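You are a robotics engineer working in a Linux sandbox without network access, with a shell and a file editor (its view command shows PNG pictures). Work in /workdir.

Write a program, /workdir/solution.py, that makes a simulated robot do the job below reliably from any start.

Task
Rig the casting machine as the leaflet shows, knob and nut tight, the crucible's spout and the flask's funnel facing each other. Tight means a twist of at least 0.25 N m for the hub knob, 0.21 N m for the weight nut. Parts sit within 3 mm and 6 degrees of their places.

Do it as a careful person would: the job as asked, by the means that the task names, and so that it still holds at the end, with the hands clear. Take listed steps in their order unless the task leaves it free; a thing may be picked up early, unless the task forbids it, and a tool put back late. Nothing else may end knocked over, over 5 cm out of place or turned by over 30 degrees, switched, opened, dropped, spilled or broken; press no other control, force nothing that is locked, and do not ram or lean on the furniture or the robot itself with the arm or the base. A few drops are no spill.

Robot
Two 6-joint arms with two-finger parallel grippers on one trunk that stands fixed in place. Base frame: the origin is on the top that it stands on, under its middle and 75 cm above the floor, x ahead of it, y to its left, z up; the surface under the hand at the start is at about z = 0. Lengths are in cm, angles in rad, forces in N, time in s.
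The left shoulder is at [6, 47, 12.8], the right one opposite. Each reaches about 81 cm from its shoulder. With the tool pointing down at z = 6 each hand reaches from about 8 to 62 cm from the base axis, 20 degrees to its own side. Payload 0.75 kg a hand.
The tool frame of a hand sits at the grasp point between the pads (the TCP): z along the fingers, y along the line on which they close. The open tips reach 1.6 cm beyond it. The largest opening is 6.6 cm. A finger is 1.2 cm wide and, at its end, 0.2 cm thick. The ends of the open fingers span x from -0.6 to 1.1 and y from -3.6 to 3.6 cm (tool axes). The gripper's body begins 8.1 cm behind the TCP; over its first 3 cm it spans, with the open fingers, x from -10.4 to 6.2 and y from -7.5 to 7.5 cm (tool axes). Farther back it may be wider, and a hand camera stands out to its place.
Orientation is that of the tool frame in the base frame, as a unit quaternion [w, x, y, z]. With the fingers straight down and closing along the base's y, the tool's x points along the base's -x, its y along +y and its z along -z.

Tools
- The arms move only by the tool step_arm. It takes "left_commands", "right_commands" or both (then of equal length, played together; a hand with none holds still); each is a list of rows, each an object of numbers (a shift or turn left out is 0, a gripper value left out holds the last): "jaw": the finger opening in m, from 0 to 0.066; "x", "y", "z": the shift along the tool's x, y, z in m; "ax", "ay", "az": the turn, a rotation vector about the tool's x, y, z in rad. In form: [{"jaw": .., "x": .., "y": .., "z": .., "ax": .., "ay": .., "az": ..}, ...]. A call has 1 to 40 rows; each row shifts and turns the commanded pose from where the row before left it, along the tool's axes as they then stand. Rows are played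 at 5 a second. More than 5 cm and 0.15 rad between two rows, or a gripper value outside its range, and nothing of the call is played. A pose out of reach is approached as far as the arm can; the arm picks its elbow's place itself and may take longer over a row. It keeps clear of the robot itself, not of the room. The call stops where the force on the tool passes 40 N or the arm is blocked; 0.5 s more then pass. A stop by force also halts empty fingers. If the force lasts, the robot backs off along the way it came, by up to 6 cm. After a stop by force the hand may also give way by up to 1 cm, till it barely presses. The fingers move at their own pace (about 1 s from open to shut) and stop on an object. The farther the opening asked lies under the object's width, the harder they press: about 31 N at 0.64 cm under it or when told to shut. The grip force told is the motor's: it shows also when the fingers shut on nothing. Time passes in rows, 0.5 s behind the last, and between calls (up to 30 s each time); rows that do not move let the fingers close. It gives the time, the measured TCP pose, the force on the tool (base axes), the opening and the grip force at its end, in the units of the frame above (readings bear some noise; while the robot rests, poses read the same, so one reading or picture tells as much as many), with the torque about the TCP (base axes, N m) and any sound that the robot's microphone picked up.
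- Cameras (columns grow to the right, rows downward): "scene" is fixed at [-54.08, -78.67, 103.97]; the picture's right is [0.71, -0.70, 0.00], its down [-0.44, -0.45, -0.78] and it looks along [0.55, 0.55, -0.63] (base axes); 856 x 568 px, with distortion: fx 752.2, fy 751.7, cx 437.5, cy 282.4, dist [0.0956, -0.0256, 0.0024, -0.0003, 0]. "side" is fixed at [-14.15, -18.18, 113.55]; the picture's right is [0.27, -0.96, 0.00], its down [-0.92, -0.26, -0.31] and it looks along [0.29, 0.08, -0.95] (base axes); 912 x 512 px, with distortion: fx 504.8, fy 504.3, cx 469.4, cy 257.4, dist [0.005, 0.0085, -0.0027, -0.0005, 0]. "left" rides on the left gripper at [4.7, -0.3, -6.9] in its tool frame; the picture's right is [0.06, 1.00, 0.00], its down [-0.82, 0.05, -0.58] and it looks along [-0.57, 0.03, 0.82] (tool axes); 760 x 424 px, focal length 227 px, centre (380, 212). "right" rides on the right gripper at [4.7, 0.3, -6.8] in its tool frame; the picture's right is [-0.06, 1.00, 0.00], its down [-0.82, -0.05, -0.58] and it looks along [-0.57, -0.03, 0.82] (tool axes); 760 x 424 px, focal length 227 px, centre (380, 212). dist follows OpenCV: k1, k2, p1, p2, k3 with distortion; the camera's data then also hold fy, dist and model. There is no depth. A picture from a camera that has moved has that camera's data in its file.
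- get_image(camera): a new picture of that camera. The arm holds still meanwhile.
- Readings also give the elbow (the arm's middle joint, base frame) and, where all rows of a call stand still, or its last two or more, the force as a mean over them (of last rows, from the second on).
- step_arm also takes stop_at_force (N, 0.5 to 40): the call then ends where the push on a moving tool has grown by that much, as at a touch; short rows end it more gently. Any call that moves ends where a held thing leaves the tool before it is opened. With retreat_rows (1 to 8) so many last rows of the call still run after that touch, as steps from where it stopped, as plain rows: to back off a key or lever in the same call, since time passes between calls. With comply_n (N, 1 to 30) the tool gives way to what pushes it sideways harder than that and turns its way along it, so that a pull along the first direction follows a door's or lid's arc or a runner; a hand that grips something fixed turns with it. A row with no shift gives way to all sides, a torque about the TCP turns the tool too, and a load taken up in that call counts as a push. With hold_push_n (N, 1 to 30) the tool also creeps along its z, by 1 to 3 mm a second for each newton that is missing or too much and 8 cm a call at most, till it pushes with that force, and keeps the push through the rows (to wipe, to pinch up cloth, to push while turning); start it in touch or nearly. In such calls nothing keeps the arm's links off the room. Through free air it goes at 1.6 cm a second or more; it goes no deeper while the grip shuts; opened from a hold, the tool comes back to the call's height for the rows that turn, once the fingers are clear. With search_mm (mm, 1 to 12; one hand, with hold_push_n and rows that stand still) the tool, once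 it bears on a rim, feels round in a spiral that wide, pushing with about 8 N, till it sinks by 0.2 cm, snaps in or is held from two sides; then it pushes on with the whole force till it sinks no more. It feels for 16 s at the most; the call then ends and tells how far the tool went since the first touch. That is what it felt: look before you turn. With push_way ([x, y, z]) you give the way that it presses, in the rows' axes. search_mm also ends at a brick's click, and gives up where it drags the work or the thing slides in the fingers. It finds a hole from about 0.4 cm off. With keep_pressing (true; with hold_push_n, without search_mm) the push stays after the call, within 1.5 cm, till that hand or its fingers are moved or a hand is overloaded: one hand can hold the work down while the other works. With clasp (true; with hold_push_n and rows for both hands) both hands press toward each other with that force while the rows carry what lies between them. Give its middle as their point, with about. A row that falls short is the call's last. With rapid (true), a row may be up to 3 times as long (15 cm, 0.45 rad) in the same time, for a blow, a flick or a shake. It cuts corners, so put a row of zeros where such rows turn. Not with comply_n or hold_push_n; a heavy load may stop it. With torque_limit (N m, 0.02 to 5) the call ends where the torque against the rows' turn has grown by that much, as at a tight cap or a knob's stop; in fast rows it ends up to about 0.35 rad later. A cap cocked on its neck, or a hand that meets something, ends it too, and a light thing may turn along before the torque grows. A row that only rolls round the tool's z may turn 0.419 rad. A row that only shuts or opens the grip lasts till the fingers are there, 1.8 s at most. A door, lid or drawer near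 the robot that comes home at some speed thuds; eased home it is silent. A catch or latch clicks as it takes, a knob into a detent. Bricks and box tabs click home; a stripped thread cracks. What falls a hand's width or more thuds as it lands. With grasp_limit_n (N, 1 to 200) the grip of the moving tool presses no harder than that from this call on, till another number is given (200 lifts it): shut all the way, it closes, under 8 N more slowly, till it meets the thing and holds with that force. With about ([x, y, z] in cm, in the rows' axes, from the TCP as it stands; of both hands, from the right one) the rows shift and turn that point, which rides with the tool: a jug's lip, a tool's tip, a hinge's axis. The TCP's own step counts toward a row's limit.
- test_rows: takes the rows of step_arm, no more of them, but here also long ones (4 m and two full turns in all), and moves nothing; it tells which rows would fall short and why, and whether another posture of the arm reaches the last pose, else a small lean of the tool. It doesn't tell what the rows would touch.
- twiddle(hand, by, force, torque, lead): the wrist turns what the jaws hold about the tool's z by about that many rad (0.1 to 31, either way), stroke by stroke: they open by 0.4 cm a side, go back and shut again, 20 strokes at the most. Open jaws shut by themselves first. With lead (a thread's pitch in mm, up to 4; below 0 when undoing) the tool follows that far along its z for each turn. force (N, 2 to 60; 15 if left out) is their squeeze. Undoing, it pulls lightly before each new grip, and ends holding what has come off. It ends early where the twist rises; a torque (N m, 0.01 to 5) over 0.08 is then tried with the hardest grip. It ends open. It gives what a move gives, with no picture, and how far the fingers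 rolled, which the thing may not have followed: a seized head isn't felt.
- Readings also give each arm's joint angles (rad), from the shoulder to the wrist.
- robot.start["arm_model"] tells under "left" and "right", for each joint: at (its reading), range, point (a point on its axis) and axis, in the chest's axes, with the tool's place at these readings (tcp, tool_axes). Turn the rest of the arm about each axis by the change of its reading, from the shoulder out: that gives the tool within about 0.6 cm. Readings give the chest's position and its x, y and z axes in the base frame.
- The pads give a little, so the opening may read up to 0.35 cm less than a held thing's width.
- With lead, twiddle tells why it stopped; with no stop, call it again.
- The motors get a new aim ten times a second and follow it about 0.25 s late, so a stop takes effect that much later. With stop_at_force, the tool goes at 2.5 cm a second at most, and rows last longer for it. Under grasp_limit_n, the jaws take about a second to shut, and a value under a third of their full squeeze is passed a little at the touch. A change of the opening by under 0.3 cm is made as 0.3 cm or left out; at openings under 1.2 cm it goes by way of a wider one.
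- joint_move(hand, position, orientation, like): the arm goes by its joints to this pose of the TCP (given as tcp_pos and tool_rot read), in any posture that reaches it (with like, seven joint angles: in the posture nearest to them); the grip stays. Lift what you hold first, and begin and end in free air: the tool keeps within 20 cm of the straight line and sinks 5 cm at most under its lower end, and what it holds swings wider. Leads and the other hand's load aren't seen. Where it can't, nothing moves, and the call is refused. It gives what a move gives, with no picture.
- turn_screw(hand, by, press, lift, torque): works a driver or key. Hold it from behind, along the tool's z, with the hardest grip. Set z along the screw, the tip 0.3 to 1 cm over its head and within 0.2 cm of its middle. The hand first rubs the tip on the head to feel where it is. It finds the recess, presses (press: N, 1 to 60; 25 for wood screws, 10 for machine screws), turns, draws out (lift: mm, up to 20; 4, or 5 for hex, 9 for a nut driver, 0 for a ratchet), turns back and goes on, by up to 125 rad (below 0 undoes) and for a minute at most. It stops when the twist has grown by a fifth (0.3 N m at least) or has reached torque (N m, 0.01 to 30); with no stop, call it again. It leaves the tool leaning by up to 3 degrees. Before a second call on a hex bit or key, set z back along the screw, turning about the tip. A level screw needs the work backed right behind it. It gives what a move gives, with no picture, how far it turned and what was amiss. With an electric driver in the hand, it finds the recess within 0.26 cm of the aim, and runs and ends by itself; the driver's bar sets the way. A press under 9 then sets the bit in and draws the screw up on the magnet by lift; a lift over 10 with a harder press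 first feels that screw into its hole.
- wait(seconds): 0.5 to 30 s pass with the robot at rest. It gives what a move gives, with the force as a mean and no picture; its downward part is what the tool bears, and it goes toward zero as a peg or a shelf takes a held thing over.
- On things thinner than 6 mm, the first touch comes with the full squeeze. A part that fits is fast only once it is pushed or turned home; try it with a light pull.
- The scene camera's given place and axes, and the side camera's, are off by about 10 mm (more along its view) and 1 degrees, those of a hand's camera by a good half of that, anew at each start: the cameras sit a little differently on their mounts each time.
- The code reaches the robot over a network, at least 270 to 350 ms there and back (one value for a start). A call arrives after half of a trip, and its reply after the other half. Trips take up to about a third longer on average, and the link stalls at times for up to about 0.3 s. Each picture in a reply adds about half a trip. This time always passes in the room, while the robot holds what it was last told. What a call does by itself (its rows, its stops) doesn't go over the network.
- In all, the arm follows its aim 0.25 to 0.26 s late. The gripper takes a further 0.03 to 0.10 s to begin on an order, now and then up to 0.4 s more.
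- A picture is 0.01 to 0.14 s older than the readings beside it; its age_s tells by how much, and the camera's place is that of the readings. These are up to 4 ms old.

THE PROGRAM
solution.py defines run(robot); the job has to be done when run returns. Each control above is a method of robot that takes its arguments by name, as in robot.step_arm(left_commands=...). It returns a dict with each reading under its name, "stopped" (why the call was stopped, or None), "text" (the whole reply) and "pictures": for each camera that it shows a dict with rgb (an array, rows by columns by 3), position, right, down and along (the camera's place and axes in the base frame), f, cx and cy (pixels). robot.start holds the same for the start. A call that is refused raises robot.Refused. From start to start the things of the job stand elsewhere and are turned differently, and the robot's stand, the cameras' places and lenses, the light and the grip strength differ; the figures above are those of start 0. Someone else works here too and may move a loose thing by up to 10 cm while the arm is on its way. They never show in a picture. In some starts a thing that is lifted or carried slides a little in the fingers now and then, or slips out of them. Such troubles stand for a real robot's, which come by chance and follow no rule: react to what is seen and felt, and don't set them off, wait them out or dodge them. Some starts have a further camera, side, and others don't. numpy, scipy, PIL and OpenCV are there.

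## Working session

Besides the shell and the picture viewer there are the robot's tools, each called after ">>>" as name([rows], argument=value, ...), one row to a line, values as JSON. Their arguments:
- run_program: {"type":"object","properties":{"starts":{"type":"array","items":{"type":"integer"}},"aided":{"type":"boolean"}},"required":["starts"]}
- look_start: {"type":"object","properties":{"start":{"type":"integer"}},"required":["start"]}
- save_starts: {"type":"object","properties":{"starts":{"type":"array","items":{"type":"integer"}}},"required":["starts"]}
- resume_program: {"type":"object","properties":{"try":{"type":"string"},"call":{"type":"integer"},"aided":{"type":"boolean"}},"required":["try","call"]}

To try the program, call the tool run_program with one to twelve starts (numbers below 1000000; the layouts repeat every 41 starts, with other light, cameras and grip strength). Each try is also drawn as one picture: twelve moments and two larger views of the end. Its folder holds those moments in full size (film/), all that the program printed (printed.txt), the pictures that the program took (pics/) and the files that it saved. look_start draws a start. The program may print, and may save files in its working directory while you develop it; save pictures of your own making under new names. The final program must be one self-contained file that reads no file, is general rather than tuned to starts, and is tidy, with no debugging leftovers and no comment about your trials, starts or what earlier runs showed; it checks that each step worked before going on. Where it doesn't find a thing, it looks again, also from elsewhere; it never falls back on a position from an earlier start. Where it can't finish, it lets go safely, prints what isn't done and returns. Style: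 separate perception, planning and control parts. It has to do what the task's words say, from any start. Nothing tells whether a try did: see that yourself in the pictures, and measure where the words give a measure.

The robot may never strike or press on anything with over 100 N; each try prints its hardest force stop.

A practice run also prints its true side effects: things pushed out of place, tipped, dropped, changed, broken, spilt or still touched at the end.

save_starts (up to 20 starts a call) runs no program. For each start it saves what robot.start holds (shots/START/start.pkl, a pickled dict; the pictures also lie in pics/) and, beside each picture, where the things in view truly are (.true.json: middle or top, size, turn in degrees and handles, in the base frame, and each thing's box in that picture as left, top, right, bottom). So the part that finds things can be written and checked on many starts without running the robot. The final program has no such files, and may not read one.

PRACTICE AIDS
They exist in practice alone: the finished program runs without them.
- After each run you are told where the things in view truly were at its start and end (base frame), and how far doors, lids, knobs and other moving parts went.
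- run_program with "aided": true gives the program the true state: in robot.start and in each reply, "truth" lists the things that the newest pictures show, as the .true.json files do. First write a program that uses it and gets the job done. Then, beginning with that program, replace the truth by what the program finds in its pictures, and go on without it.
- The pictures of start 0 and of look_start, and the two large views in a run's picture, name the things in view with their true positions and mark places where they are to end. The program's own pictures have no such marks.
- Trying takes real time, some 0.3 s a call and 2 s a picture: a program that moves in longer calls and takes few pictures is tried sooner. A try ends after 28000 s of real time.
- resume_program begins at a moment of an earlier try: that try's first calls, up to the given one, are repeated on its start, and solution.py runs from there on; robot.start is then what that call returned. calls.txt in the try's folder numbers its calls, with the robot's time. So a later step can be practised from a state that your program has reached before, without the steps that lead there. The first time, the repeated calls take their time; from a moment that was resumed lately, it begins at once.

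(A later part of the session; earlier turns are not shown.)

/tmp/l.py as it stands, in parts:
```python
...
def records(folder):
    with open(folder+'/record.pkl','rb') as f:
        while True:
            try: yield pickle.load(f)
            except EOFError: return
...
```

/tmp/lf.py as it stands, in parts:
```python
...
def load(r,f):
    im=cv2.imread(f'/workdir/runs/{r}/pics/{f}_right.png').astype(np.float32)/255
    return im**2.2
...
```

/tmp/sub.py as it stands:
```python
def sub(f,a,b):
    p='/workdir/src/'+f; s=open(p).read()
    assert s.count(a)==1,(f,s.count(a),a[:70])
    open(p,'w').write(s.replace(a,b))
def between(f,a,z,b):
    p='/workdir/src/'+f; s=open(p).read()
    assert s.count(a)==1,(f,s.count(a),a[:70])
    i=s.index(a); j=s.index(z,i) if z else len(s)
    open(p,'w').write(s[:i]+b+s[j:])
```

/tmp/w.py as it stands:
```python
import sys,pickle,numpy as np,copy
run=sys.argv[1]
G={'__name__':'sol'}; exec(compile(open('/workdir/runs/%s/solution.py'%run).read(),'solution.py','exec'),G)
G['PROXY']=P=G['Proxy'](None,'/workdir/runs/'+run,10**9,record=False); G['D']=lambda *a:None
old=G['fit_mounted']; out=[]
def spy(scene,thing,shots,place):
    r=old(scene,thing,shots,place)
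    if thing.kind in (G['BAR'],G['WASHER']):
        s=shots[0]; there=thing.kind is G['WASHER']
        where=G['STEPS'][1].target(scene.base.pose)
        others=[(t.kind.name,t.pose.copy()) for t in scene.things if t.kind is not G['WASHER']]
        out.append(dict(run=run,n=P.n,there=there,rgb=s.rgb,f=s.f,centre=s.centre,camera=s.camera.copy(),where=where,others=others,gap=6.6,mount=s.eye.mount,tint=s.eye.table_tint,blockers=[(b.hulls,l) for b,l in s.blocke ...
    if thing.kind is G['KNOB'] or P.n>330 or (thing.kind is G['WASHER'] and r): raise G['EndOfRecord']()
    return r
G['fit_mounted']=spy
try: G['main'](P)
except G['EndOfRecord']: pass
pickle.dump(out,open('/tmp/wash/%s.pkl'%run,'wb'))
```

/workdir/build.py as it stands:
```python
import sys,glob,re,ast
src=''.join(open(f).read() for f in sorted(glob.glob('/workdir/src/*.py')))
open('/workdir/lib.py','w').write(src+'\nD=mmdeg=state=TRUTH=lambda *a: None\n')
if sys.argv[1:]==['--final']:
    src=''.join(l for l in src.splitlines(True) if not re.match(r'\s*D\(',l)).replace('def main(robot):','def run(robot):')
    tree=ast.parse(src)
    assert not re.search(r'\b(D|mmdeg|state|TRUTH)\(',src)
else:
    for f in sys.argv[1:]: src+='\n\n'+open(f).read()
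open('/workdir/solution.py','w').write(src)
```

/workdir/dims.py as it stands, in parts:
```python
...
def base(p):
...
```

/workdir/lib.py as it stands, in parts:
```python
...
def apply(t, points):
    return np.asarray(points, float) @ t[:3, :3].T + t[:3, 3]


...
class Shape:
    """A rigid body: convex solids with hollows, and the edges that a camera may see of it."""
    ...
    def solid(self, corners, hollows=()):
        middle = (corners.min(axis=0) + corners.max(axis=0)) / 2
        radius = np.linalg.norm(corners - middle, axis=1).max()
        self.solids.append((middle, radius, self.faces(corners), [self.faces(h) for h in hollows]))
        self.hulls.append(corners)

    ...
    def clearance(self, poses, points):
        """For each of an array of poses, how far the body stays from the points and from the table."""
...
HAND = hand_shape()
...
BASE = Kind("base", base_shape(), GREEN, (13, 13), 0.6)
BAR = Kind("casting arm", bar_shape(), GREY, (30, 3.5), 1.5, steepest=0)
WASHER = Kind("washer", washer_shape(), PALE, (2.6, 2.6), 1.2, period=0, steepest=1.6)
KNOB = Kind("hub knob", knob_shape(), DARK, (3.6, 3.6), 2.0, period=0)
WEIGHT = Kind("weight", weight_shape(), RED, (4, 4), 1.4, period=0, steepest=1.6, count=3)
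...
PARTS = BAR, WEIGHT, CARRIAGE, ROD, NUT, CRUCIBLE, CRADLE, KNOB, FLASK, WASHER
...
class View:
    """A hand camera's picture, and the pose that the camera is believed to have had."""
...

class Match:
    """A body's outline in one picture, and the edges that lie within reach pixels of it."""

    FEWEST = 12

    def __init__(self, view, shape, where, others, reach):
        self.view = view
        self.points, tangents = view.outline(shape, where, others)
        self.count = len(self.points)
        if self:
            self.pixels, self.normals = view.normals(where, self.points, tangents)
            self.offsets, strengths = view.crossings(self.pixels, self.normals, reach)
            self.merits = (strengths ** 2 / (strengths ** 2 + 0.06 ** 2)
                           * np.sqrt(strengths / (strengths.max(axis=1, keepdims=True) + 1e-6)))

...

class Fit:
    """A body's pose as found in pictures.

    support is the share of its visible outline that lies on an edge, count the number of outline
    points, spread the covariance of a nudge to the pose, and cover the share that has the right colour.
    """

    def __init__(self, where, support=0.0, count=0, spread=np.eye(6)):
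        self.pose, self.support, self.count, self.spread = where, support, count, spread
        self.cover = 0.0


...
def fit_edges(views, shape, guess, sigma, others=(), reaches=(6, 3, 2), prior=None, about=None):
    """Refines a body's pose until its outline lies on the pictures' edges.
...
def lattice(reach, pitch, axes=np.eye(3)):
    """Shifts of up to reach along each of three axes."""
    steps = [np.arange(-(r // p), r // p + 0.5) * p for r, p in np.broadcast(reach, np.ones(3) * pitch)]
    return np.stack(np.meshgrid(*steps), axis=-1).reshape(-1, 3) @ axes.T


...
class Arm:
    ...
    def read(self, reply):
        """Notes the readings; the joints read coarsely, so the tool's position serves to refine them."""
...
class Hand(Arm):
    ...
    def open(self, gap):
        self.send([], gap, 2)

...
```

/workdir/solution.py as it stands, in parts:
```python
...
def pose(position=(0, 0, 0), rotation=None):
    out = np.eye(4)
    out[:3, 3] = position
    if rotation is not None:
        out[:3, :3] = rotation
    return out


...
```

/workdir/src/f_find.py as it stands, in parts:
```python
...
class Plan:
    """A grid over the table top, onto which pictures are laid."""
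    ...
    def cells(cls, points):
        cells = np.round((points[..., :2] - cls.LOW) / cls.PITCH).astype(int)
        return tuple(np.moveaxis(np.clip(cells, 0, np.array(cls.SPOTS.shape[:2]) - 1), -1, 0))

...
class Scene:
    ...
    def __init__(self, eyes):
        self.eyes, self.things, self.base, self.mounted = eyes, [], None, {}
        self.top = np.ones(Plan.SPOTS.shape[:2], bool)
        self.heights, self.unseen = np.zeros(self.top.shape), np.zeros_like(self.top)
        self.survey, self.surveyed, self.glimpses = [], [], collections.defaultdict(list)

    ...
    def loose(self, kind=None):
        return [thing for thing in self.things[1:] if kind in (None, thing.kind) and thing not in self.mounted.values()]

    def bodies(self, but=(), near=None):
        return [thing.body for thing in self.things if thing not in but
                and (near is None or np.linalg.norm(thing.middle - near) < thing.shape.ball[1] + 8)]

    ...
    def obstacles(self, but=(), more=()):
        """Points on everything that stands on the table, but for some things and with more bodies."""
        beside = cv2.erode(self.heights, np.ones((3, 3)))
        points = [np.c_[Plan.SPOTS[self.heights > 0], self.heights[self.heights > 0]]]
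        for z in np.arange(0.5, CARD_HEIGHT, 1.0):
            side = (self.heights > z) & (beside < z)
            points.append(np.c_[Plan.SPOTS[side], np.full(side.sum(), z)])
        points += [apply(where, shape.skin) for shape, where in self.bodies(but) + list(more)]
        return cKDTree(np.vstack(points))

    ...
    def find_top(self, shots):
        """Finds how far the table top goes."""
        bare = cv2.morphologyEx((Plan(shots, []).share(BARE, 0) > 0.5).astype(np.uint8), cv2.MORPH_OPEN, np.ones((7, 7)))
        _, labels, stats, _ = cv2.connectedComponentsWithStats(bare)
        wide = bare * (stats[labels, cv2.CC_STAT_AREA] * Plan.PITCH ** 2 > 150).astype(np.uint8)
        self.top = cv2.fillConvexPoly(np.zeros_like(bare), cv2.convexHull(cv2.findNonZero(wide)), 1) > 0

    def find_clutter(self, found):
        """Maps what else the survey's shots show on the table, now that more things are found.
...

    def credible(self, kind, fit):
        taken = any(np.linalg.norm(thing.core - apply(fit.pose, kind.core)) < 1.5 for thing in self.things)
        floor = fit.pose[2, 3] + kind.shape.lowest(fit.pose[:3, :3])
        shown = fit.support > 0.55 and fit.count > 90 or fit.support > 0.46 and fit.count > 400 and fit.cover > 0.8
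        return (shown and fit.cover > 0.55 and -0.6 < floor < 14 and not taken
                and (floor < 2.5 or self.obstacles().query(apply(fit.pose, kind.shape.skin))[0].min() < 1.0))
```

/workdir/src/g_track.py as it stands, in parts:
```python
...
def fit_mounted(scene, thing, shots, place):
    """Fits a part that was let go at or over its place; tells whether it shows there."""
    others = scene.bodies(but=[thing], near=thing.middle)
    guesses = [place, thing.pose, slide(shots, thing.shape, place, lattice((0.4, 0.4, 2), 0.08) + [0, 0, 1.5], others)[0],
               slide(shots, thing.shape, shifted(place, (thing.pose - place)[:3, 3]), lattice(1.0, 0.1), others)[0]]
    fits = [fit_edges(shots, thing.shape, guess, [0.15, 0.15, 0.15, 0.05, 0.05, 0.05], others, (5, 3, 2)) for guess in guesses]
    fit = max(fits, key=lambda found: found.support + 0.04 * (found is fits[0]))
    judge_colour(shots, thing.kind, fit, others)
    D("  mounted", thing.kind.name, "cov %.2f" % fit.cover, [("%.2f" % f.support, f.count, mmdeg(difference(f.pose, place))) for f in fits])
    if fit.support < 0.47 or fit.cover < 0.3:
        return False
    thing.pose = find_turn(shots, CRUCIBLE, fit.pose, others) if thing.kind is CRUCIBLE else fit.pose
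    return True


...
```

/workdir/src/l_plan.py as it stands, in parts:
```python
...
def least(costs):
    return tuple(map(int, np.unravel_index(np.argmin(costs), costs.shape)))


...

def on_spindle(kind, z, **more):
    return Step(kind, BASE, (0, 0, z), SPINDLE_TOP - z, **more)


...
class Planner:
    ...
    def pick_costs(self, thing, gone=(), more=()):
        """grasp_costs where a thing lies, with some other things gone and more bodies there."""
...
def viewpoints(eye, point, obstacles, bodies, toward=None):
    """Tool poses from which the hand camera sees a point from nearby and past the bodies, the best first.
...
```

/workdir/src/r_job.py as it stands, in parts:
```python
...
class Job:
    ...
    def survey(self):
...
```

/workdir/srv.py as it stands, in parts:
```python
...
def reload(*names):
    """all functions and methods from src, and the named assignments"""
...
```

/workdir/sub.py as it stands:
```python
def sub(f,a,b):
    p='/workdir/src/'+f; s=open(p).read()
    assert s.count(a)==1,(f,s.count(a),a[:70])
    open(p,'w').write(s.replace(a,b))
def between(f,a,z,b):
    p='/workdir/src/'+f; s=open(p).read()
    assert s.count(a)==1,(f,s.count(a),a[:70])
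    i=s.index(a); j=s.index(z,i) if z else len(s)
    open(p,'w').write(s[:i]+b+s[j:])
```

```bash
cd /workdir && sleep 20; ls /tmp/wash | wc -l; rm -f /tmp/srv_a.*; (./py srv.py 039_start102 344 a > /tmp/srv_a.log 2>&1 &) ; ./ask a <<'E'
h=job.hands[0]
print(h.tool, h.q, h.reply['text'][:900])
for c in HAND.hulls: print(np.round(apply(h.tool,c).min(0),1),np.round(apply(h.tool,c).max(0),1))
H=scene.heights; img=cv2.applyColorMap(np.uint8(np.clip(H*9,0,255)),cv2.COLORMAP_JET); img[~scene.top&(H==0)]=90
img=cv2.resize(img[::-1,::-1],None,fx=3,fy=3,interpolation=cv2.INTER_NEAREST)
pic=scene.survey[1].rgb[::-1,::-1,::-1]
R=list(records('/workdir/runs/039_start102'))
pic=R[343][2]['pictures']['left']['rgb'][:,:,::-1]
pic2=R[0]['pictures']['scene']['rgb'][:,:,::-1]
W=np.zeros((504+568,948+760,3),np.uint8); W[:504,:948]=img; W[:424,948:]=pic; W[504:,:856]=pic2
cv2.imwrite('/tmp/m.png',W)
E
```

```text
31
[[-0.78 -0.63 -0.03 59.98]
 [-0.63  0.78 -0.   37.54]
 [ 0.02  0.02 -1.   12.12]
 [ 0.    0.    0.    1.  ]] [0.17 0.78 0.71 0.01 1.68 0.86] clock: 926.6
left_tcp_pos: [59.7, 37.46, 12.16]
left_tool_rot: [-0.019, -0.335, 0.942, 0.004]
left_contact_force: [-1.1, -0.5, -0.5]
left_ft_torque: [0.02, -0.09, 0.01]
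left_finger_gap: 6.6
left_finger_force: 0.1
left_joint angles: [0.171, 0.782, 0.0, 0.714, 0.012, 1.684, 0.857]
left_elbow: [31.02, 42.7, 29.91]
right_tcp_pos: [27.49, -45.24, 30.44]
right_tool_rot: [-0.003, 0.027, 1.0, 0.004]
right_contact_force: [0.0, 0.0, 0.1]
right_ft_torque: [0.0, -0.02, 0.01]
right_finger_gap: 6.6
right_finger_force: 0.0
right_joint angles: [0.075, -0.436, 0.0, 1.74, 0.007, 1.843, 0.129]
right_elbow: [-1.3, -47.47, 42.51]
left joints allow a turn about the tool's z of: [3.84, -2.094]
chest position: [0.01, 0.01, 12.8]
chest axes: [[1.0, -0.0001, 0.0], [0.0001, 1.0, 0.0], [0.0, 0.0, 1.0]]
stops so far: 1, the hardest at 47 N
stopped in row 9 (left hand): the force on the tool passed its limit at 47 N 
[53.3 29.9 19.8] [67.3 45.3 23.3]
[54.3 32.5 18.9] [59.5 37.3 22.3]
[59.9 36.5 19.9] [70.6 46.5 28.1]
[55.4 32.6 23. ] [65.6 42.5 36.3]
```

View /tmp/m.png

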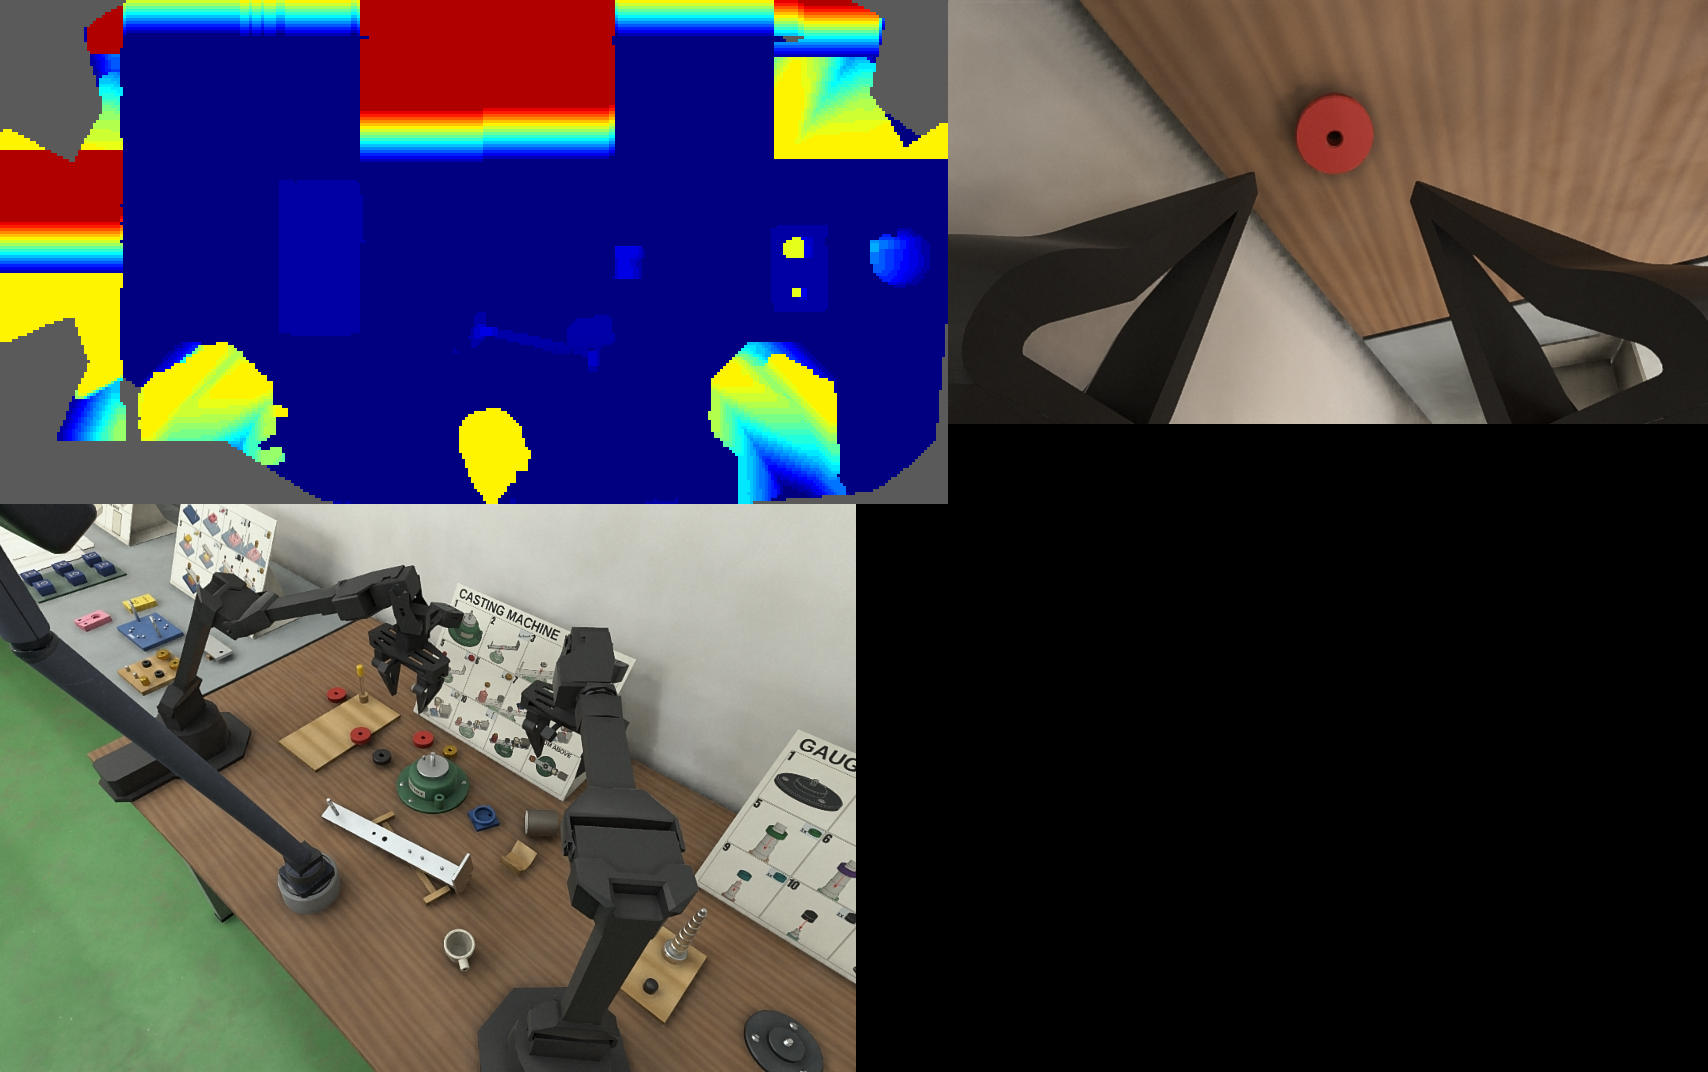

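```bash
cd /workdir && cat /tmp/bash_jobs.1000/9b9baee34dd7/stdout /tmp/bash_jobs.1000/9b9baee34dd7/stderr; ps aux | grep w.py | head -3; for s in "104 655 668" "105 78 92" "107 722 738" "106 55 72"; do set -- $s; echo "--- $1"; awk -F'[][]' -v a=$2 -v b=$3 '$2>=a && $2<=b' runs/039_start$1/log.txt | grep -v "steer\|press" | cut -c1-230; done
```

```text
agent    12310  0.0  0.0   3528  2408 ?        S    10:26   0:00 xargs -P2 -n1 ./py /tmp/w.py
agent    12548  0.0  0.0   4320  2700 ?        S    10:37   0:00 grep w.py
--- 104
[656]   loose flask sup 0.75 cov 1.00 n 197 [-0.6  0.2 -0.1  1.2 -0.3  0.4]
[658]   loose flask sup 0.72 cov 1.00 n 258 [ 0.2  0.2 -0.1  0.5 -0.1  0.2]
[659] at grasp [ 0.4 -0.4  1.8 -0.3 -0.2  0. ] gap 6.19/0 F [ 0.3 -0.1  1. ] Tz 0.01 j5 2.15
[660] closed gap 4.94/25 F [-0.7 -0.2  3.7] Tz -0.01 j5 2.15
[662]   held sup 0.67 n 304 [ 0.5  0.2 -1.2  7.2  0.2  0.2] moved 0.67 n 304 [ 0.6  0.2 -1.2  7.2  0.2  0.2]
[662] route 1.25 35 [17.75  1.23  5.92]
[663] TROUBLE the left arm was held up (out of reach) ['gap 4.94/25 F [ 0.1 -0.5 -0.9] Tz 0.01 j5 0.53', 'gap 6.38/0 F [ 0.2 -0.2 -1.1] Tz 0.07 j5 0.09']
[664] route 0.22 31 [22.25 -8.23  5.92]
[666]   held sup 0.68 n 304 [-0. -0. -0.  0.  0. -0.] moved 0.69 n 305 [ 0.3 -0.1 -0.3  0.1  0.3 -0.2]
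--- 105
[79]   held sup 0.30 n 280 [ 0.2 -0.4 -0.3 -0.3  0.8 -0.8] moved 0.76 n 286 [ 0.3  0.1 -3.1  2.3  6.5  0.6]
[79]   machine 0.69 [(175, 0.6)] [ 0.3  0.2  0.2  0.  -0.1  0. ] 
[79] lowered [-0.2  0.2 16.7  5.9  2.6 -0.9] gap 3.63/26 F [ 0.1 -2.6  6.4] Tz 0.05 j5 2.36
[80]   wobble 0.08 [ 0.  -0.2 -2.  -1.1 -1.7 -0. ] gap 3.63/25 F [-3.  -3.3 -5.2] Tz 0.00 j5 2.41
[81]   wobble 0.16 [-1.  -0.  -2.2 -1.3  2.   0.4] gap 3.63/26 F [ 1.3  1.7 -3.6] Tz 0.03 j5 2.39
[82]   wobble 0.24 [-0.5 -0.2 -2.4  2.   0.1  0. ] gap 3.59/26 F [ 1.7  1.6 -1.4] Tz 0.08 j5 2.39
[83]   wobble 0.32 [-0.1 -0.2 -2.7 -0.7 -2.  -0.1] gap 3.59/25 F [-3.7 -4.6 -4.8] Tz -0.01 j5 2.42
[84]   held sup 0.29 n 285 [-0.1  0.1 -0.4 -0.7  1.  -0.1] moved 0.74 n 341 [ 0.1 -0.  -2.5  2.1  5.3  0.1]
[84]   machine 0.66 [(189, 0.58)] [ 0.2  0.1  0.   0.   0.  -0.4] 
[87]   held sup 0.15 n 341 [ 0.2  0.  -0.2  0.1  0.5 -0.4] moved 0.74 n 297 [ 0.1 -0.6 -3.2  2.2  6.4 -1.1]
[87]   machine 0.73 [(179, 0.54)] [-0.3 -0.2  0.1 -0.  -0.1 -0.5] 
[87] lowered [-0.2  0.1 16.5  6.   2.8  0.6] gap 3.59/24 F [-0.8 -1.7  9.9] Tz 0.14 j5 2.42
[87] TROUBLE the right arm does not reach that far ['gap 6.59/0 F [-0.2 -0.2 -1. ] Tz 0.04 j5 0.09', 'gap 3.59/24 F [-0.8 -1.7  9.9] Tz 0.14 j5 2.42']
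[91] ===== casting arm : casting arm cost 0.0 (1, 0, 12) 0.0 None [38.23 -3.3   7.9 ] tilt 0.12
[91] route 0.02 33 [38.69 -6.96 16.84]
--- 107
[722]   held sup 0.74 n 208 [-0. -0.  0.  0. -0.  0.] moved 0.74 n 208 [-0.  -0.   0.   0.  -0.1  0. ]
[722]   machine 0.61 [(148, 0.62), (163, 0.5)] [-0.2  0.1 -0.2  0.   0.   0. ] [ 0. -0.  0.  0. -0.  0.]
[722] lowered [ 0.4  0.6 -0.7  0.1 -0.2  0.3] gap 5.18/30 F [-1.2 -2.9  8.9] Tz -0.10 j5 -0.75
[726]   machine 0.67 [(268, 0.71), (170, 0.54)] [-0.2  0.2 -0.1  0.1  0.1 -0. ] [ 0.   0.  -0.   0.1 -0.  -0. ]
[726]   mounted cradle cov 1.00 [('0.71', 277, array([0.3, 0.3, 0.1, 0.4, 0.1, 0.3])), ('0.72', 277, array([0.3, 0.3, 0.1, 0.4, 0. , 0.3])), ('0.71', 277, array([0.4, 0.3, 0.1, 0.3, 0. , 0.3])), ('0.71', 281, array([0.3, 0.4, 0. ,
[726] placed cradle [0.3 0.3 0.1 0.4 0.1 0.3] ('truth', [37.7, -12.6, 8.8], 91.0, 0)
[726] route 0.00 24 [18.85 -7.58  9.54]
[728]   loose flask sup 0.72 cov 1.00 n 177 [-1.9  1.6 -1.3 -0.7  1.1  1.1]
[728]   funnel 1.0 0.051 1.0
[728] ===== flask : flask cost 3.1 (1, 2, 0) 0.0 None [ 12.59 -10.91   2.41] tilt 0.02
[728] route 0.00 33 [15.32 -9.18 12.22]
[730]   loose flask sup 0.71 cov 1.00 n 155 [ 1.   0.6  1.8 -2.8 -2.9 -1. ]
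[732]   loose flask sup 0.69 cov 1.00 n 197 [ 0.4  0.2 -0.2 -1.9 -1.3 -0.1]
[732] TROUBLE the right arm does not reach that far ['gap 6.60/0 F [ 0.4 -0.  -1.4] Tz 0.00 j5 0.13', 'gap 6.39/0 F [0.1 0.1 0.9] Tz 0.00 j5 0.73']
[733] ===== flask : flask cost 4.0 (1, 3, 12) 0.0 None [ 12.72 -10.84   2.57] tilt 0.11
[733] route 0.00 32 [16.16 -7.6  11.85]
[735]   loose flask sup 0.75 cov 1.00 n 201 [-1.3 -1.2 -2.6 -1.   1.7  0.8]
[737]   loose flask sup 0.71 cov 1.00 n 263 [-0.1  0.2  0.  -0.2 -0.3  0. ]
[738] at grasp [ 0.6 -0.1  1.3  0.2  0.2  0. ] gap 6.39/0 F [ 0.9  2.4 -0.5] Tz -0.04 j5 -2.49
--- 106
[55] route 0.00 23 [17.89  0.97  9.9 ]
[57]   loose casting arm sup 0.79 cov 0.98 n 347 [-0.   0.3  0.5 -0.2  0.  -0. ]
[59]   loose casting arm sup 0.83 cov 0.99 n 355 [-0.2  0.1  0.1 -0.1  0.1 -0. ]
[60] at grasp [-0.  -0.5  0.   0.2  0.2  0. ] gap 4.80/0 F [-0.8  2.   0.4] Tz 0.01 j5 -0.72
[61] closed gap 3.64/24 F [-0.4  2.1  0.1] Tz 0.04 j5 -0.72
[63]   held sup 0.75 n 305 [-0.  -0.1  0.6 -0.1 -0.9 -0.4] moved 0.67 n 306 [-0.1 -0.3  0.7  1.5 -0.8 -1.1]
[63] route 0.24 12 [37.92 -1.13 14.81]
[65]   held sup 0.72 n 305 [-0.1  0.   0.   0.   0.   0. ] moved 0.75 n 303 [-0.1  0.   0.  -0.   0.4 -0. ]
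[65]   machine 0.27 [(19, 0.46)] [-0.3  0.4 -0.3  0.   0.  -0. ] 
[65]   machine 0.27 [(19, 0.46)] [-0.3  0.4 -0.3  0.   0.  -0. ] 
[65] TROUBLE the machine does not show ['gap 3.64/24 F [-3.   3.1 -5.3] Tz 0.00 j5 -0.79', 'gap 6.55/0 F [ 0.1  0.3 -1. ] Tz 0.01 j5 0.10']
[67] route 0.24 49 [27.32  6.2   4.21]
[70]   held sup 0.79 n 304 [-0.  -0.  -0.1  0.2  0.2 -0.1] moved 0.83 n 303 [ 0.  -0.  -0.1  0.2  0.5 -0.2]
```

```bash
cd /workdir && pkill -f "w.py 039_start103"; sed -i "s/or P.n>330 or/or P.n>330 or (run=='039_start103' and P.n>=230) or/" /tmp/w.py; ./py /tmp/w.py 039_start103; cat > /tmp/w2.py <<'E'
import glob,pickle,numpy as np,lib
from lib import *
KINDS={k.name:k for k in (BASE,*PARTS)}
src=open('/workdir/src/d_view.py').read()
def setfloor(v):
    ns=vars(lib); i=src.index('class Match'); j=src.index('class Fit')
    exec(src[i:j].replace('0.06 ** 2','%f ** 2'%v),ns)
recs=[r for f in sorted(glob.glob('/tmp/wash/*.pkl')) for r in pickle.load(open(f,'rb'))]
for r in recs:
    v=View(dict(rgb=r['rgb'],f=r['f'],cx=r['centre'][0]+.5,cy=r['centre'][1]+.5),r['camera'])
    b=Shape()
    for h in r['blockers'][0][0]: b.solid(h)
    v.blockers=[(b,r['blockers'][0][1])]; r['v']=v
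    r['o']=[(KINDS[n].shape,p) for n,p in r['others']]
for fl in (0.06,0.03,0.02,0.012):
    setfloor(fl); res={True:[],False:[]}
    for r in recs:
        f=fit_edges([r['v']],WASHER.shape,r['where'],[0.15,0.15,0.15,0.05,0.05,0.05],r['o'],(5,3,2))
        res[r['there']].append(f.support)
    print(fl,'there',np.round(np.sort(res[True]),2)); print('     absent',np.round(np.sort(res[False]),2))
E
python3 build.py x_dev.py; ./py /tmp/w2.py
```

```text
0.06 there [0.3  0.35 0.39 0.39 0.39 0.4  0.42 0.43 0.43 0.45 0.47 0.47 0.48 0.52
 0.52 0.53 0.56 0.56 0.57 0.57 0.59 0.59 0.6  0.6  0.61 0.61 0.63 0.63
 0.65 0.65 0.68 0.69 0.71 0.71 0.72 0.73 0.74 0.75 0.75 0.79 0.81 0.82
 0.82]
     absent [0.09 0.09 0.09 0.1  0.1  0.1  0.1  0.11 0.11 0.11 0.11 0.11 0.11 0.12
 0.12 0.12 0.12 0.13 0.13 0.13 0.13 0.13 0.13 0.13 0.14 0.14 0.14 0.14
 0.14 0.14 0.14 0.15 0.15 0.16 0.16 0.16 0.16 0.16 0.17]
0.03 there [0.5  0.51 0.53 0.53 0.54 0.54 0.54 0.57 0.59 0.61 0.62 0.63 0.63 0.64
 0.66 0.69 0.69 0.7  0.71 0.72 0.72 0.73 0.73 0.73 0.74 0.74 0.74 0.74
 0.75 0.76 0.77 0.8  0.82 0.82 0.83 0.84 0.84 0.85 0.85 0.85 0.86 0.87
 0.87]
     absent [0.11 0.12 0.13 0.14 0.14 0.14 0.14 0.15 0.15 0.15 0.15 0.15 0.15 0.16
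 0.16 0.16 0.16 0.16 0.17 0.17 0.17 0.17 0.17 0.17 0.17 0.18 0.18 0.18
 0.18 0.18 0.19 0.19 0.19 0.19 0.2  0.2  0.2  0.2  0.23]
0.02 there [0.57 0.58 0.59 0.6  0.6  0.61 0.63 0.63 0.66 0.68 0.68 0.68 0.69 0.69
 0.71 0.71 0.74 0.74 0.74 0.76 0.76 0.76 0.76 0.77 0.77 0.78 0.78 0.78
 0.79 0.79 0.8  0.83 0.84 0.85 0.85 0.85 0.86 0.86 0.87 0.88 0.88 0.88
 0.88]
     absent [0.14 0.14 0.15 0.16 0.16 0.17 0.17 0.18 0.18 0.18 0.18 0.18 0.18 0.19
 0.19 0.19 0.19 0.19 0.2  0.2  0.2  0.2  0.2  0.21 0.22 0.22 0.22 0.22
 0.22 0.23 0.24 0.24 0.25 0.25 0.25 0.25 0.26 0.26 0.31]
0.012 there [0.56 0.62 0.63 0.63 0.64 0.66 0.67 0.67 0.7  0.7  0.71 0.71 0.73 0.74
 0.74 0.74 0.75 0.75 0.77 0.77 0.78 0.78 0.78 0.79 0.8  0.8  0.81 0.81
 0.81 0.82 0.84 0.85 0.85 0.86 0.86 0.86 0.86 0.88 0.88 0.89 0.89 0.89
 0.9 ]
     absent [0.18 0.2  0.21 0.21 0.22 0.23 0.24 0.25 0.25 0.25 0.25 0.26 0.26 0.26
 0.26 0.26 0.27 0.27 0.27 0.27 0.28 0.28 0.29 0.29 0.3  0.3  0.3  0.3
 0.3  0.31 0.31 0.33 0.34 0.34 0.34 0.35 0.35 0.36 0.4 ]
```

```bash
cd /workdir && for f in runs/03[6789]_start*/log.txt; do awk '/=====/{w=($0 ~ /: washer/)} w&&/held sup/{m=$4; for(i=1;i<=NF;i++) if($i=="moved" && $(i+1)>m) m=$(i+1); if(min==""||m<min)min=m} END{printf "%s ",min}' $f; done; echo; awk -F'[][]' '$2>=180 && $2<=250' runs/038_start96/log.txt | grep -v "steer\|press\|wobble" | cut -c1-200; for k in "casting arm" "hub knob" "weight cov" "weight nut" carriage cradle flask crucible "stop rod"; do echo -n "$k: "; grep -h "mounted $k" runs/03[6789]_start*/log.txt | python3 -c "
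import sys,re
v=sorted(max(map(float,re.findall(r\"'(0\.\d+)'\",l))) for l in sys.stdin); print(len(v),v[:8])"; done
```

```text
0.66 0.60 0.58 0.55 0.57 0.68 0.53 0.51 0.62 0.62 0.57 0.61 0.48 0.60 0.65 0.59 0.57 0.66 0.54 0.60 0.43 0.61 0.65 0.66 0.60 0.60 0.56 0.45 0.68 0.68 0.63 0.63 
[180]   held sup 0.47 n 105 [-0.   0.1  0.2  0.1  0.   0. ] moved 0.52 n 103 [-0.5  0.3  2.1  0.2  2.7  0.1]
[180]   machine 0.75 [(243, 0.47), (283, 0.47)] [-0.6 -0.5  0.2 -0.1  0.1  0.1] [ 0. -0. -0. -0.  0. -0.]
[180] entered [ 0.5  0.2 -4.3  0.8 -0.7 -0.5] gap 2.66/29 F [-2.2  1.1 -0.3] Tz 0.01 j5 2.38
[185]   held sup 0.43 n 92 [-0.1  0.  -0.   0.   0.   0. ] moved 0.42 n 88 [ -4.6   0.4   4.1   0.2 -16.1   0.1]
[185]   machine 0.52 [(237, 0.63), (246, 0.39)] [ 0.1 -0.1 -0.3 -0.2 -0.1 -0.1] [ 0.  -0.  -0.  -0.1  0.  -0. ]
[185] lowered [-0.  -0.8  4.8 -0.1 -0.6 -0.4] gap 2.66/30 F [0.3 1.6 6.2] Tz 0.00 j5 2.35
[198]   held sup 0.36 n 92 [-0.1  0.1 -0.1 -0.   0.  -0. ] moved 0.50 n 89 [ -3.    0.1  -0.6   0.  -21.7   0.1]
[198]   machine 0.50 [(243, 0.58), (267, 0.36)] [-0.3 -0.4 -0.5 -0.2  0.1 -0. ] [ 0.  -0.  -0.  -0.1  0.  -0. ]
[201]   held sup 0.38 n 92 [ 0.1 -0.  -0.  -0.   0.  -0. ] moved 0.48 n 89 [ -3.4  -0.    1.   -0.1 -20.1  -0.2]
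[201]   machine 0.52 [(235, 0.56), (241, 0.42)] [ 0.2 -0.1  0.2 -0.1 -0.1  0.1] [ 0.  -0.  -0.  -0.2  0.   0. ]
[201] lowered [ 0.1 -1.4  4.1 -0.6 -0.2 -0.6] gap 2.66/29 F [-1.7  3.2 10.6] Tz -0.04 j5 2.34
[214]   held sup 0.34 n 92 [-0.1  0.  -0.1 -0.   0.  -0. ] moved 0.54 n 89 [ -4.    0.    2.2  -0.1 -19.6  -0.1]
[214] TROUBLE the washer does not show in the fingers ['gap 2.66/29 F [-3.2  5.8  5.5] Tz 0.01 j5 2.39', 'gap 6.59/0 F [ 0.2  0.5 -1. ] Tz 0.00 j5 0.08']
[218] ===== washer : washer cost 0.0 (1, 0, 7) 2.078089943593381 None [37.61 -3.73  7.81] tilt 0.05
[218] route 0.00 22 [28. 45. 30.]
[219] route 0.00 23 [37.31 -3.89 17.11]
[221]   loose washer sup 0.61 cov 0.99 n 87 [ 0.2 -0.7  1.1 -1.9  1.   0. ]
[223]   loose washer sup 0.65 cov 0.98 n 112 [ 0.1 -0.1 -0.1  0.   0.  -0. ]
[224] at grasp [ 0.1 -0.9  0.5 -0.1 -0.1  0.1] gap 4.18/0 F [0.7 0.5 0.9] Tz -0.01 j5 -1.39
[225] closed gap 2.66/29 F [0.1 0.2 0.6] Tz 0.02 j5 -1.40
[226]   held sup 0.64 n 89 [ 0.6 -0.2  0.7  0.9  0.   0. ] moved 0.69 n 86 [-0.4  0.1  2.6 -0.3 -2.  -0.1]
[227]   held sup 0.65 n 89 [-0.  -0.   0.   0.2 -0.  -0. ] moved 0.69 n 86 [-0.9  0.2  1.6 -0.5 -1.8 -0. ]
[227]   machine 0.78 [(205, 0.43), (118, 0.2)] [-0.6  0.1  0.   0.4 -0.1  0. ] [ 0.1 -0.  -0.1  0.  -0.   0. ]
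[229]   held sup 0.67 n 91 [-0.  -0.  -0.1  0.1 -0.1 -0. ] moved 0.56 n 89 [ -3.8  -0.1  -0.3  -0.1 -24.   -0.1]
[229]   machine 0.66 [(205, 0.64), (120, 0.42)] [ 0.3  0.1  0.2  0.   0.  -0.2] [ 0.1  0.1 -0.  -0.1  0.  -0.1]
[229] lowered [ 0.2 -1.   2.7  0.1 -0.   0.2] gap 2.66/28 F [-0.5 -1.4  4.8] Tz 0.00 j5 -1.39
[242]   held sup 0.77 n 91 [-0.   0.  -0.1  0.2 -0.1 -0. ] moved 0.79 n 90 [ 0.1 -0.  -0.2  0.5  0.1 -0. ]
[242]   machine 0.66 [(204, 0.5), (121, 0.36)] [-0.4 -0.3 -0.1 -0.1  0.  -0. ] [ 0.1  0.1 -0.  -0.1  0.  -0.1]
[245]   held sup 0.66 n 89 [-0.1  0.  -0.   0.1  0.1  0. ] moved 0.58 n 92 [ -3.9   0.2  -3.4  -0.3 -34.4  -0.3]
[245]   machine 0.64 [(199, 0.63), (124, 0.41)] [ 0.3  0.2 -0.2  0.  -0.1 -0.1] [ 0.1  0.  -0.  -0.1  0.  -0.1]
[245] lowered [ 0.9 -0.2  2.4  0.3 -0.2  0. ] gap 2.66/29 F [-0.1 -1.  11. ] Tz 0.02 j5 -1.38
[249]   machine 0.80 [(278, 0.71), (171, 0.78)] [-0.1 -0.2 -0.2 -0.  -0.1  0.2] [-0.2 -0.1 -0.1 -0.3 -0.1  0.4]
[249]   mounted washer cov 0.98 [('0.64', 103, array([-0.6,  0.1,  1.8,  2.5,  2.5,  0. ])), ('0.64', 103, array([-0.5, -0.2,  2.8,  1.6,  2.2,  0. ])), ('0.64', 106, array([-0.3, -0.9,  4.1, -1.1,  2
[249] placed washer [-0.6  0.1  1.8  2.5  2.5 -0. ] ('truth', [37.4, -3.5, 7.9], -114.0, 2)
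[249] ===== hub knob : hub knob cost 6.4 (1, 6, 22) None [ 45. -46.   0.] [ 9.15 -0.74  0.05] tilt 0.00
[249] route 0.00 42 [12.84 -4.74  8.17]
casting arm: 40 [0.46, 0.46, 0.48, 0.51, 0.55, 0.55, 0.57, 0.7]
hub knob: 290 [0.48, 0.5, 0.51, 0.51, 0.52, 0.52, 0.53, 0.54]
weight cov: 109 [0.56, 0.58, 0.6, 0.6, 0.61, 0.61, 0.62, 0.62]
weight nut: 304 [0.61, 0.63, 0.63, 0.64, 0.64, 0.65, 0.65, 0.65]
carriage: 40 [0.64, 0.69, 0.7, 0.7, 0.7, 0.71, 0.71, 0.71]
cradle: 35 [0.67, 0.68, 0.69, 0.7, 0.71, 0.72, 0.72, 0.72]
flask: 75 [0.59, 0.6, 0.6, 0.62, 0.63, 0.63, 0.63, 0.63]
crucible: 65 [0.69, 0.7, 0.72, 0.72, 0.72, 0.73, 0.73, 0.73]
stop rod: 66 [0.71, 0.73, 0.73, 0.74, 0.75, 0.75, 0.75, 0.75]
```

```bash
cd /workdir && cat > /tmp/w3.py <<'E'
import sys,pickle,numpy as np,copy
run=sys.argv[1]
G={'__name__':'sol'}; exec(compile(open('/workdir/runs/%s/solution.py'%run).read(),'solution.py','exec'),G)
G['PROXY']=P=G['Proxy'](None,'/workdir/runs/'+run,10**9,record=False); G['D']=lambda *a:None
old=G['Scene'].find_top
def spy(self,shots):
    old(self,shots); S=G['Plan'].SPOTS
    far=np.where(self.top,S[...,0],-99).max(axis=0)
    print(run,'base %.1f'%self.base.pose[0,3],[float(far[int((y+76)*2)]) for y in (-55,-40,-25,0,25,40,55)],far.max()); raise G['EndOfRecord']()
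G['Scene'].find_top=spy
try: G['main'](P)
except G['EndOfRecord']: pass
E
ls -d runs/03[89]_start* | xargs -n1 basename | xargs -P2 -n1 ./py /tmp/w3.py; grep -h "missing \['" runs/03*/log.txt | sort | uniq -c
```

```text
038_start93 base 37.9 [67.0, 73.5, 73.5, 73.5, 73.5, 73.5, 73.0] 73.5
038_start92 base 37.9 [62.0, 73.0, 73.0, 73.5, 73.5, 73.5, 73.0] 73.5
038_start94 base 37.7 [65.5, 73.5, 73.5, 73.0, 73.0, 72.5, 72.5] 73.5
038_start95 base 37.6 [62.5, 72.5, 72.5, 73.0, 73.5, 73.5, 73.5] 73.5
038_start97 base 38.2 [70.5, 73.5, 73.5, 73.5, 73.5, 73.5, 73.5] 73.5
038_start96 base 37.6 [70.0, 73.0, 73.0, 73.5, 73.5, 73.5, 73.0] 73.5
038_start99 base 33.2 [58.5, 66.5, 68.5, 68.5, 68.5, 68.5, 68.5] 68.5
038_start98 base 37.5 [62.0, 73.0, 73.0, 73.0, 73.0, 73.0, 73.0] 73.0
039_start100 base 38.6 [66.0, 73.5, 73.5, 73.5, 73.5, 73.5, 73.5] 73.5
039_start101 base 37.5 [61.0, 69.0, 73.0, 73.0, 73.0, 72.5, 72.5] 73.0
039_start102 base 32.9 [62.5, 68.5, 68.5, 68.5, 68.5, 68.5, 68.5] 68.5
039_start103 base 37.2 [63.0, 72.5, 72.5, 72.5, 72.5, 72.5, 72.5] 72.5
039_start104 base 33.0 [60.0, 68.0, 68.5, 68.5, 68.5, 68.5, 68.5] 68.5
039_start105 base 38.4 [70.5, 73.5, 73.5, 73.5, 73.5, 73.5, 73.5] 73.5
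039_start106 base 37.9 [67.0, 73.5, 73.5, 73.5, 73.0, 73.0, 73.0] 73.5
039_start107 base 37.6 [66.0, 73.0, 73.0, 73.0, 73.0, 73.0, 72.5] 73.0
      3 [36] missing ['washer']
      1 [36] missing ['weight nut']
      2 [36] missing ['weight']
```

```bash
cd /workdir && cat > /tmp/e.py <<'E'
from sub import *
sub('f_find.py','''        self.top = np.ones(Plan.SPOTS.shape[:2], bool)
''','''        self.top, self.wall = np.ones(Plan.SPOTS.shape[:2], bool), np.zeros((0, 3))
''')
sub('f_find.py','''        """Points on everything that stands on the table, but for some things and with more bodies."""''','''        """Points on the wall and on everything that stands on the table, but for some things and with more bodies."""''')
sub('f_find.py','''        points = [np.c_[Plan.SPOTS[self.heights > 0], self.heights[self.heights > 0]]]
''','''        points = [self.wall, np.c_[Plan.SPOTS[self.heights > 0], self.heights[self.heights > 0]]]
''')
sub('f_find.py','''        """Finds how far the table top goes."""''','''        """Finds how far the table top goes; a wall stands along its far edge."""''')
sub('f_find.py','''cv2.convexHull(cv2.findNonZero(wide)), 1) > 0
''','''cv2.convexHull(cv2.findNonZero(wide)), 1) > 0
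        self.wall = lattice((0, 75, 25), 1.0) + [Plan.SPOTS[self.top][:, 0].max(), 0, 25]
''')
sub('f_find.py','''    def credible(self, kind, fit):
        taken = any(np.linalg.norm(thing.core - apply(fit.pose, kind.core)) < 1.5 for thing in self.things)
''','''    def occupied(self, point, kind):
        """Whether a point lies in a known thing, or deep in something tall that cannot be a thing of this kind."""
        unlike = kind is WASHER or sum(thing.kind is kind for thing in self.surveyed) >= kind.count
        return (any(np.linalg.norm(thing.core - point) < 1.5 for thing in self.things)
                or unlike and self.heights[Plan.cells(point)] > point[2] + 3)

    def credible(self, kind, fit):
''')
sub('f_find.py','''-0.6 < floor < 14 and not taken
''','''-0.6 < floor < 14 and not self.occupied(apply(fit.pose, kind.core), kind)
''')
sub('g_track.py','''    """Fits a part that was let go at or over its place; tells whether it shows there."""
''','''    """Fits a part that was let go at or over its place; tells whether it shows there.

    The parts on the spindle stand out little from what is under them, and cannot fall off, so a faint outline will do.
    """
''')
sub('g_track.py','''    if fit.support < 0.47 or fit.cover < 0.3:
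''','''    on_spindle = thing.kind in (BAR, WASHER, KNOB) and np.linalg.norm((fit.pose - place)[:3, 3]) < 0.3
    if fit.support < (0.28 if on_spindle else 0.47) or fit.cover < 0.3:
'''.replace('on_spindle','captive'))
E
./py /tmp/e.py && python3 build.py x_dev.py && ./ask a <<'E'
reload()
scene.wall = lattice((0, 75, 25), 1.0) + [Plan.SPOTS[scene.top][:, 0].max(), 0, 25]
w=[t for t in scene.loose(WEIGHT) if t.pose[0,3]>55][0]
t0=time.time(); ob=scene.obstacles(); print(ob.n,time.time()-t0)
print(HAND.clearance(np.array([job.hands[0].tool]),ob))
c=planner.pick_costs(w); print(c.min(),least(c))
v=viewpoints(job.hands[0].eye,w.core,ob,scene.bodies([w])); print(len(v),[round(max(apply(t,h)[:,0].max() for h in HAND.hulls),1) for t in v[:12]])
print(scene.occupied(np.array([31.8,-51.8,2.0]),WASHER), scene.occupied(np.array([3.2,1.9,2.6]),WASHER))
E
pkill -f srv.py
```

```text
67749 0.01604461669921875
[-1.4]
0.33631321914428886 (0, 0, 15)
57 [np.float64(65.9), np.float64(65.7), np.float64(65.7), np.float64(60.7), np.float64(64.9), np.float64(61.2), np.float64(61.8), np.float64(59.8), np.float64(60.3), np.float64(60.8), np.float64(63.9), np.float64(61.2)]
True True
```

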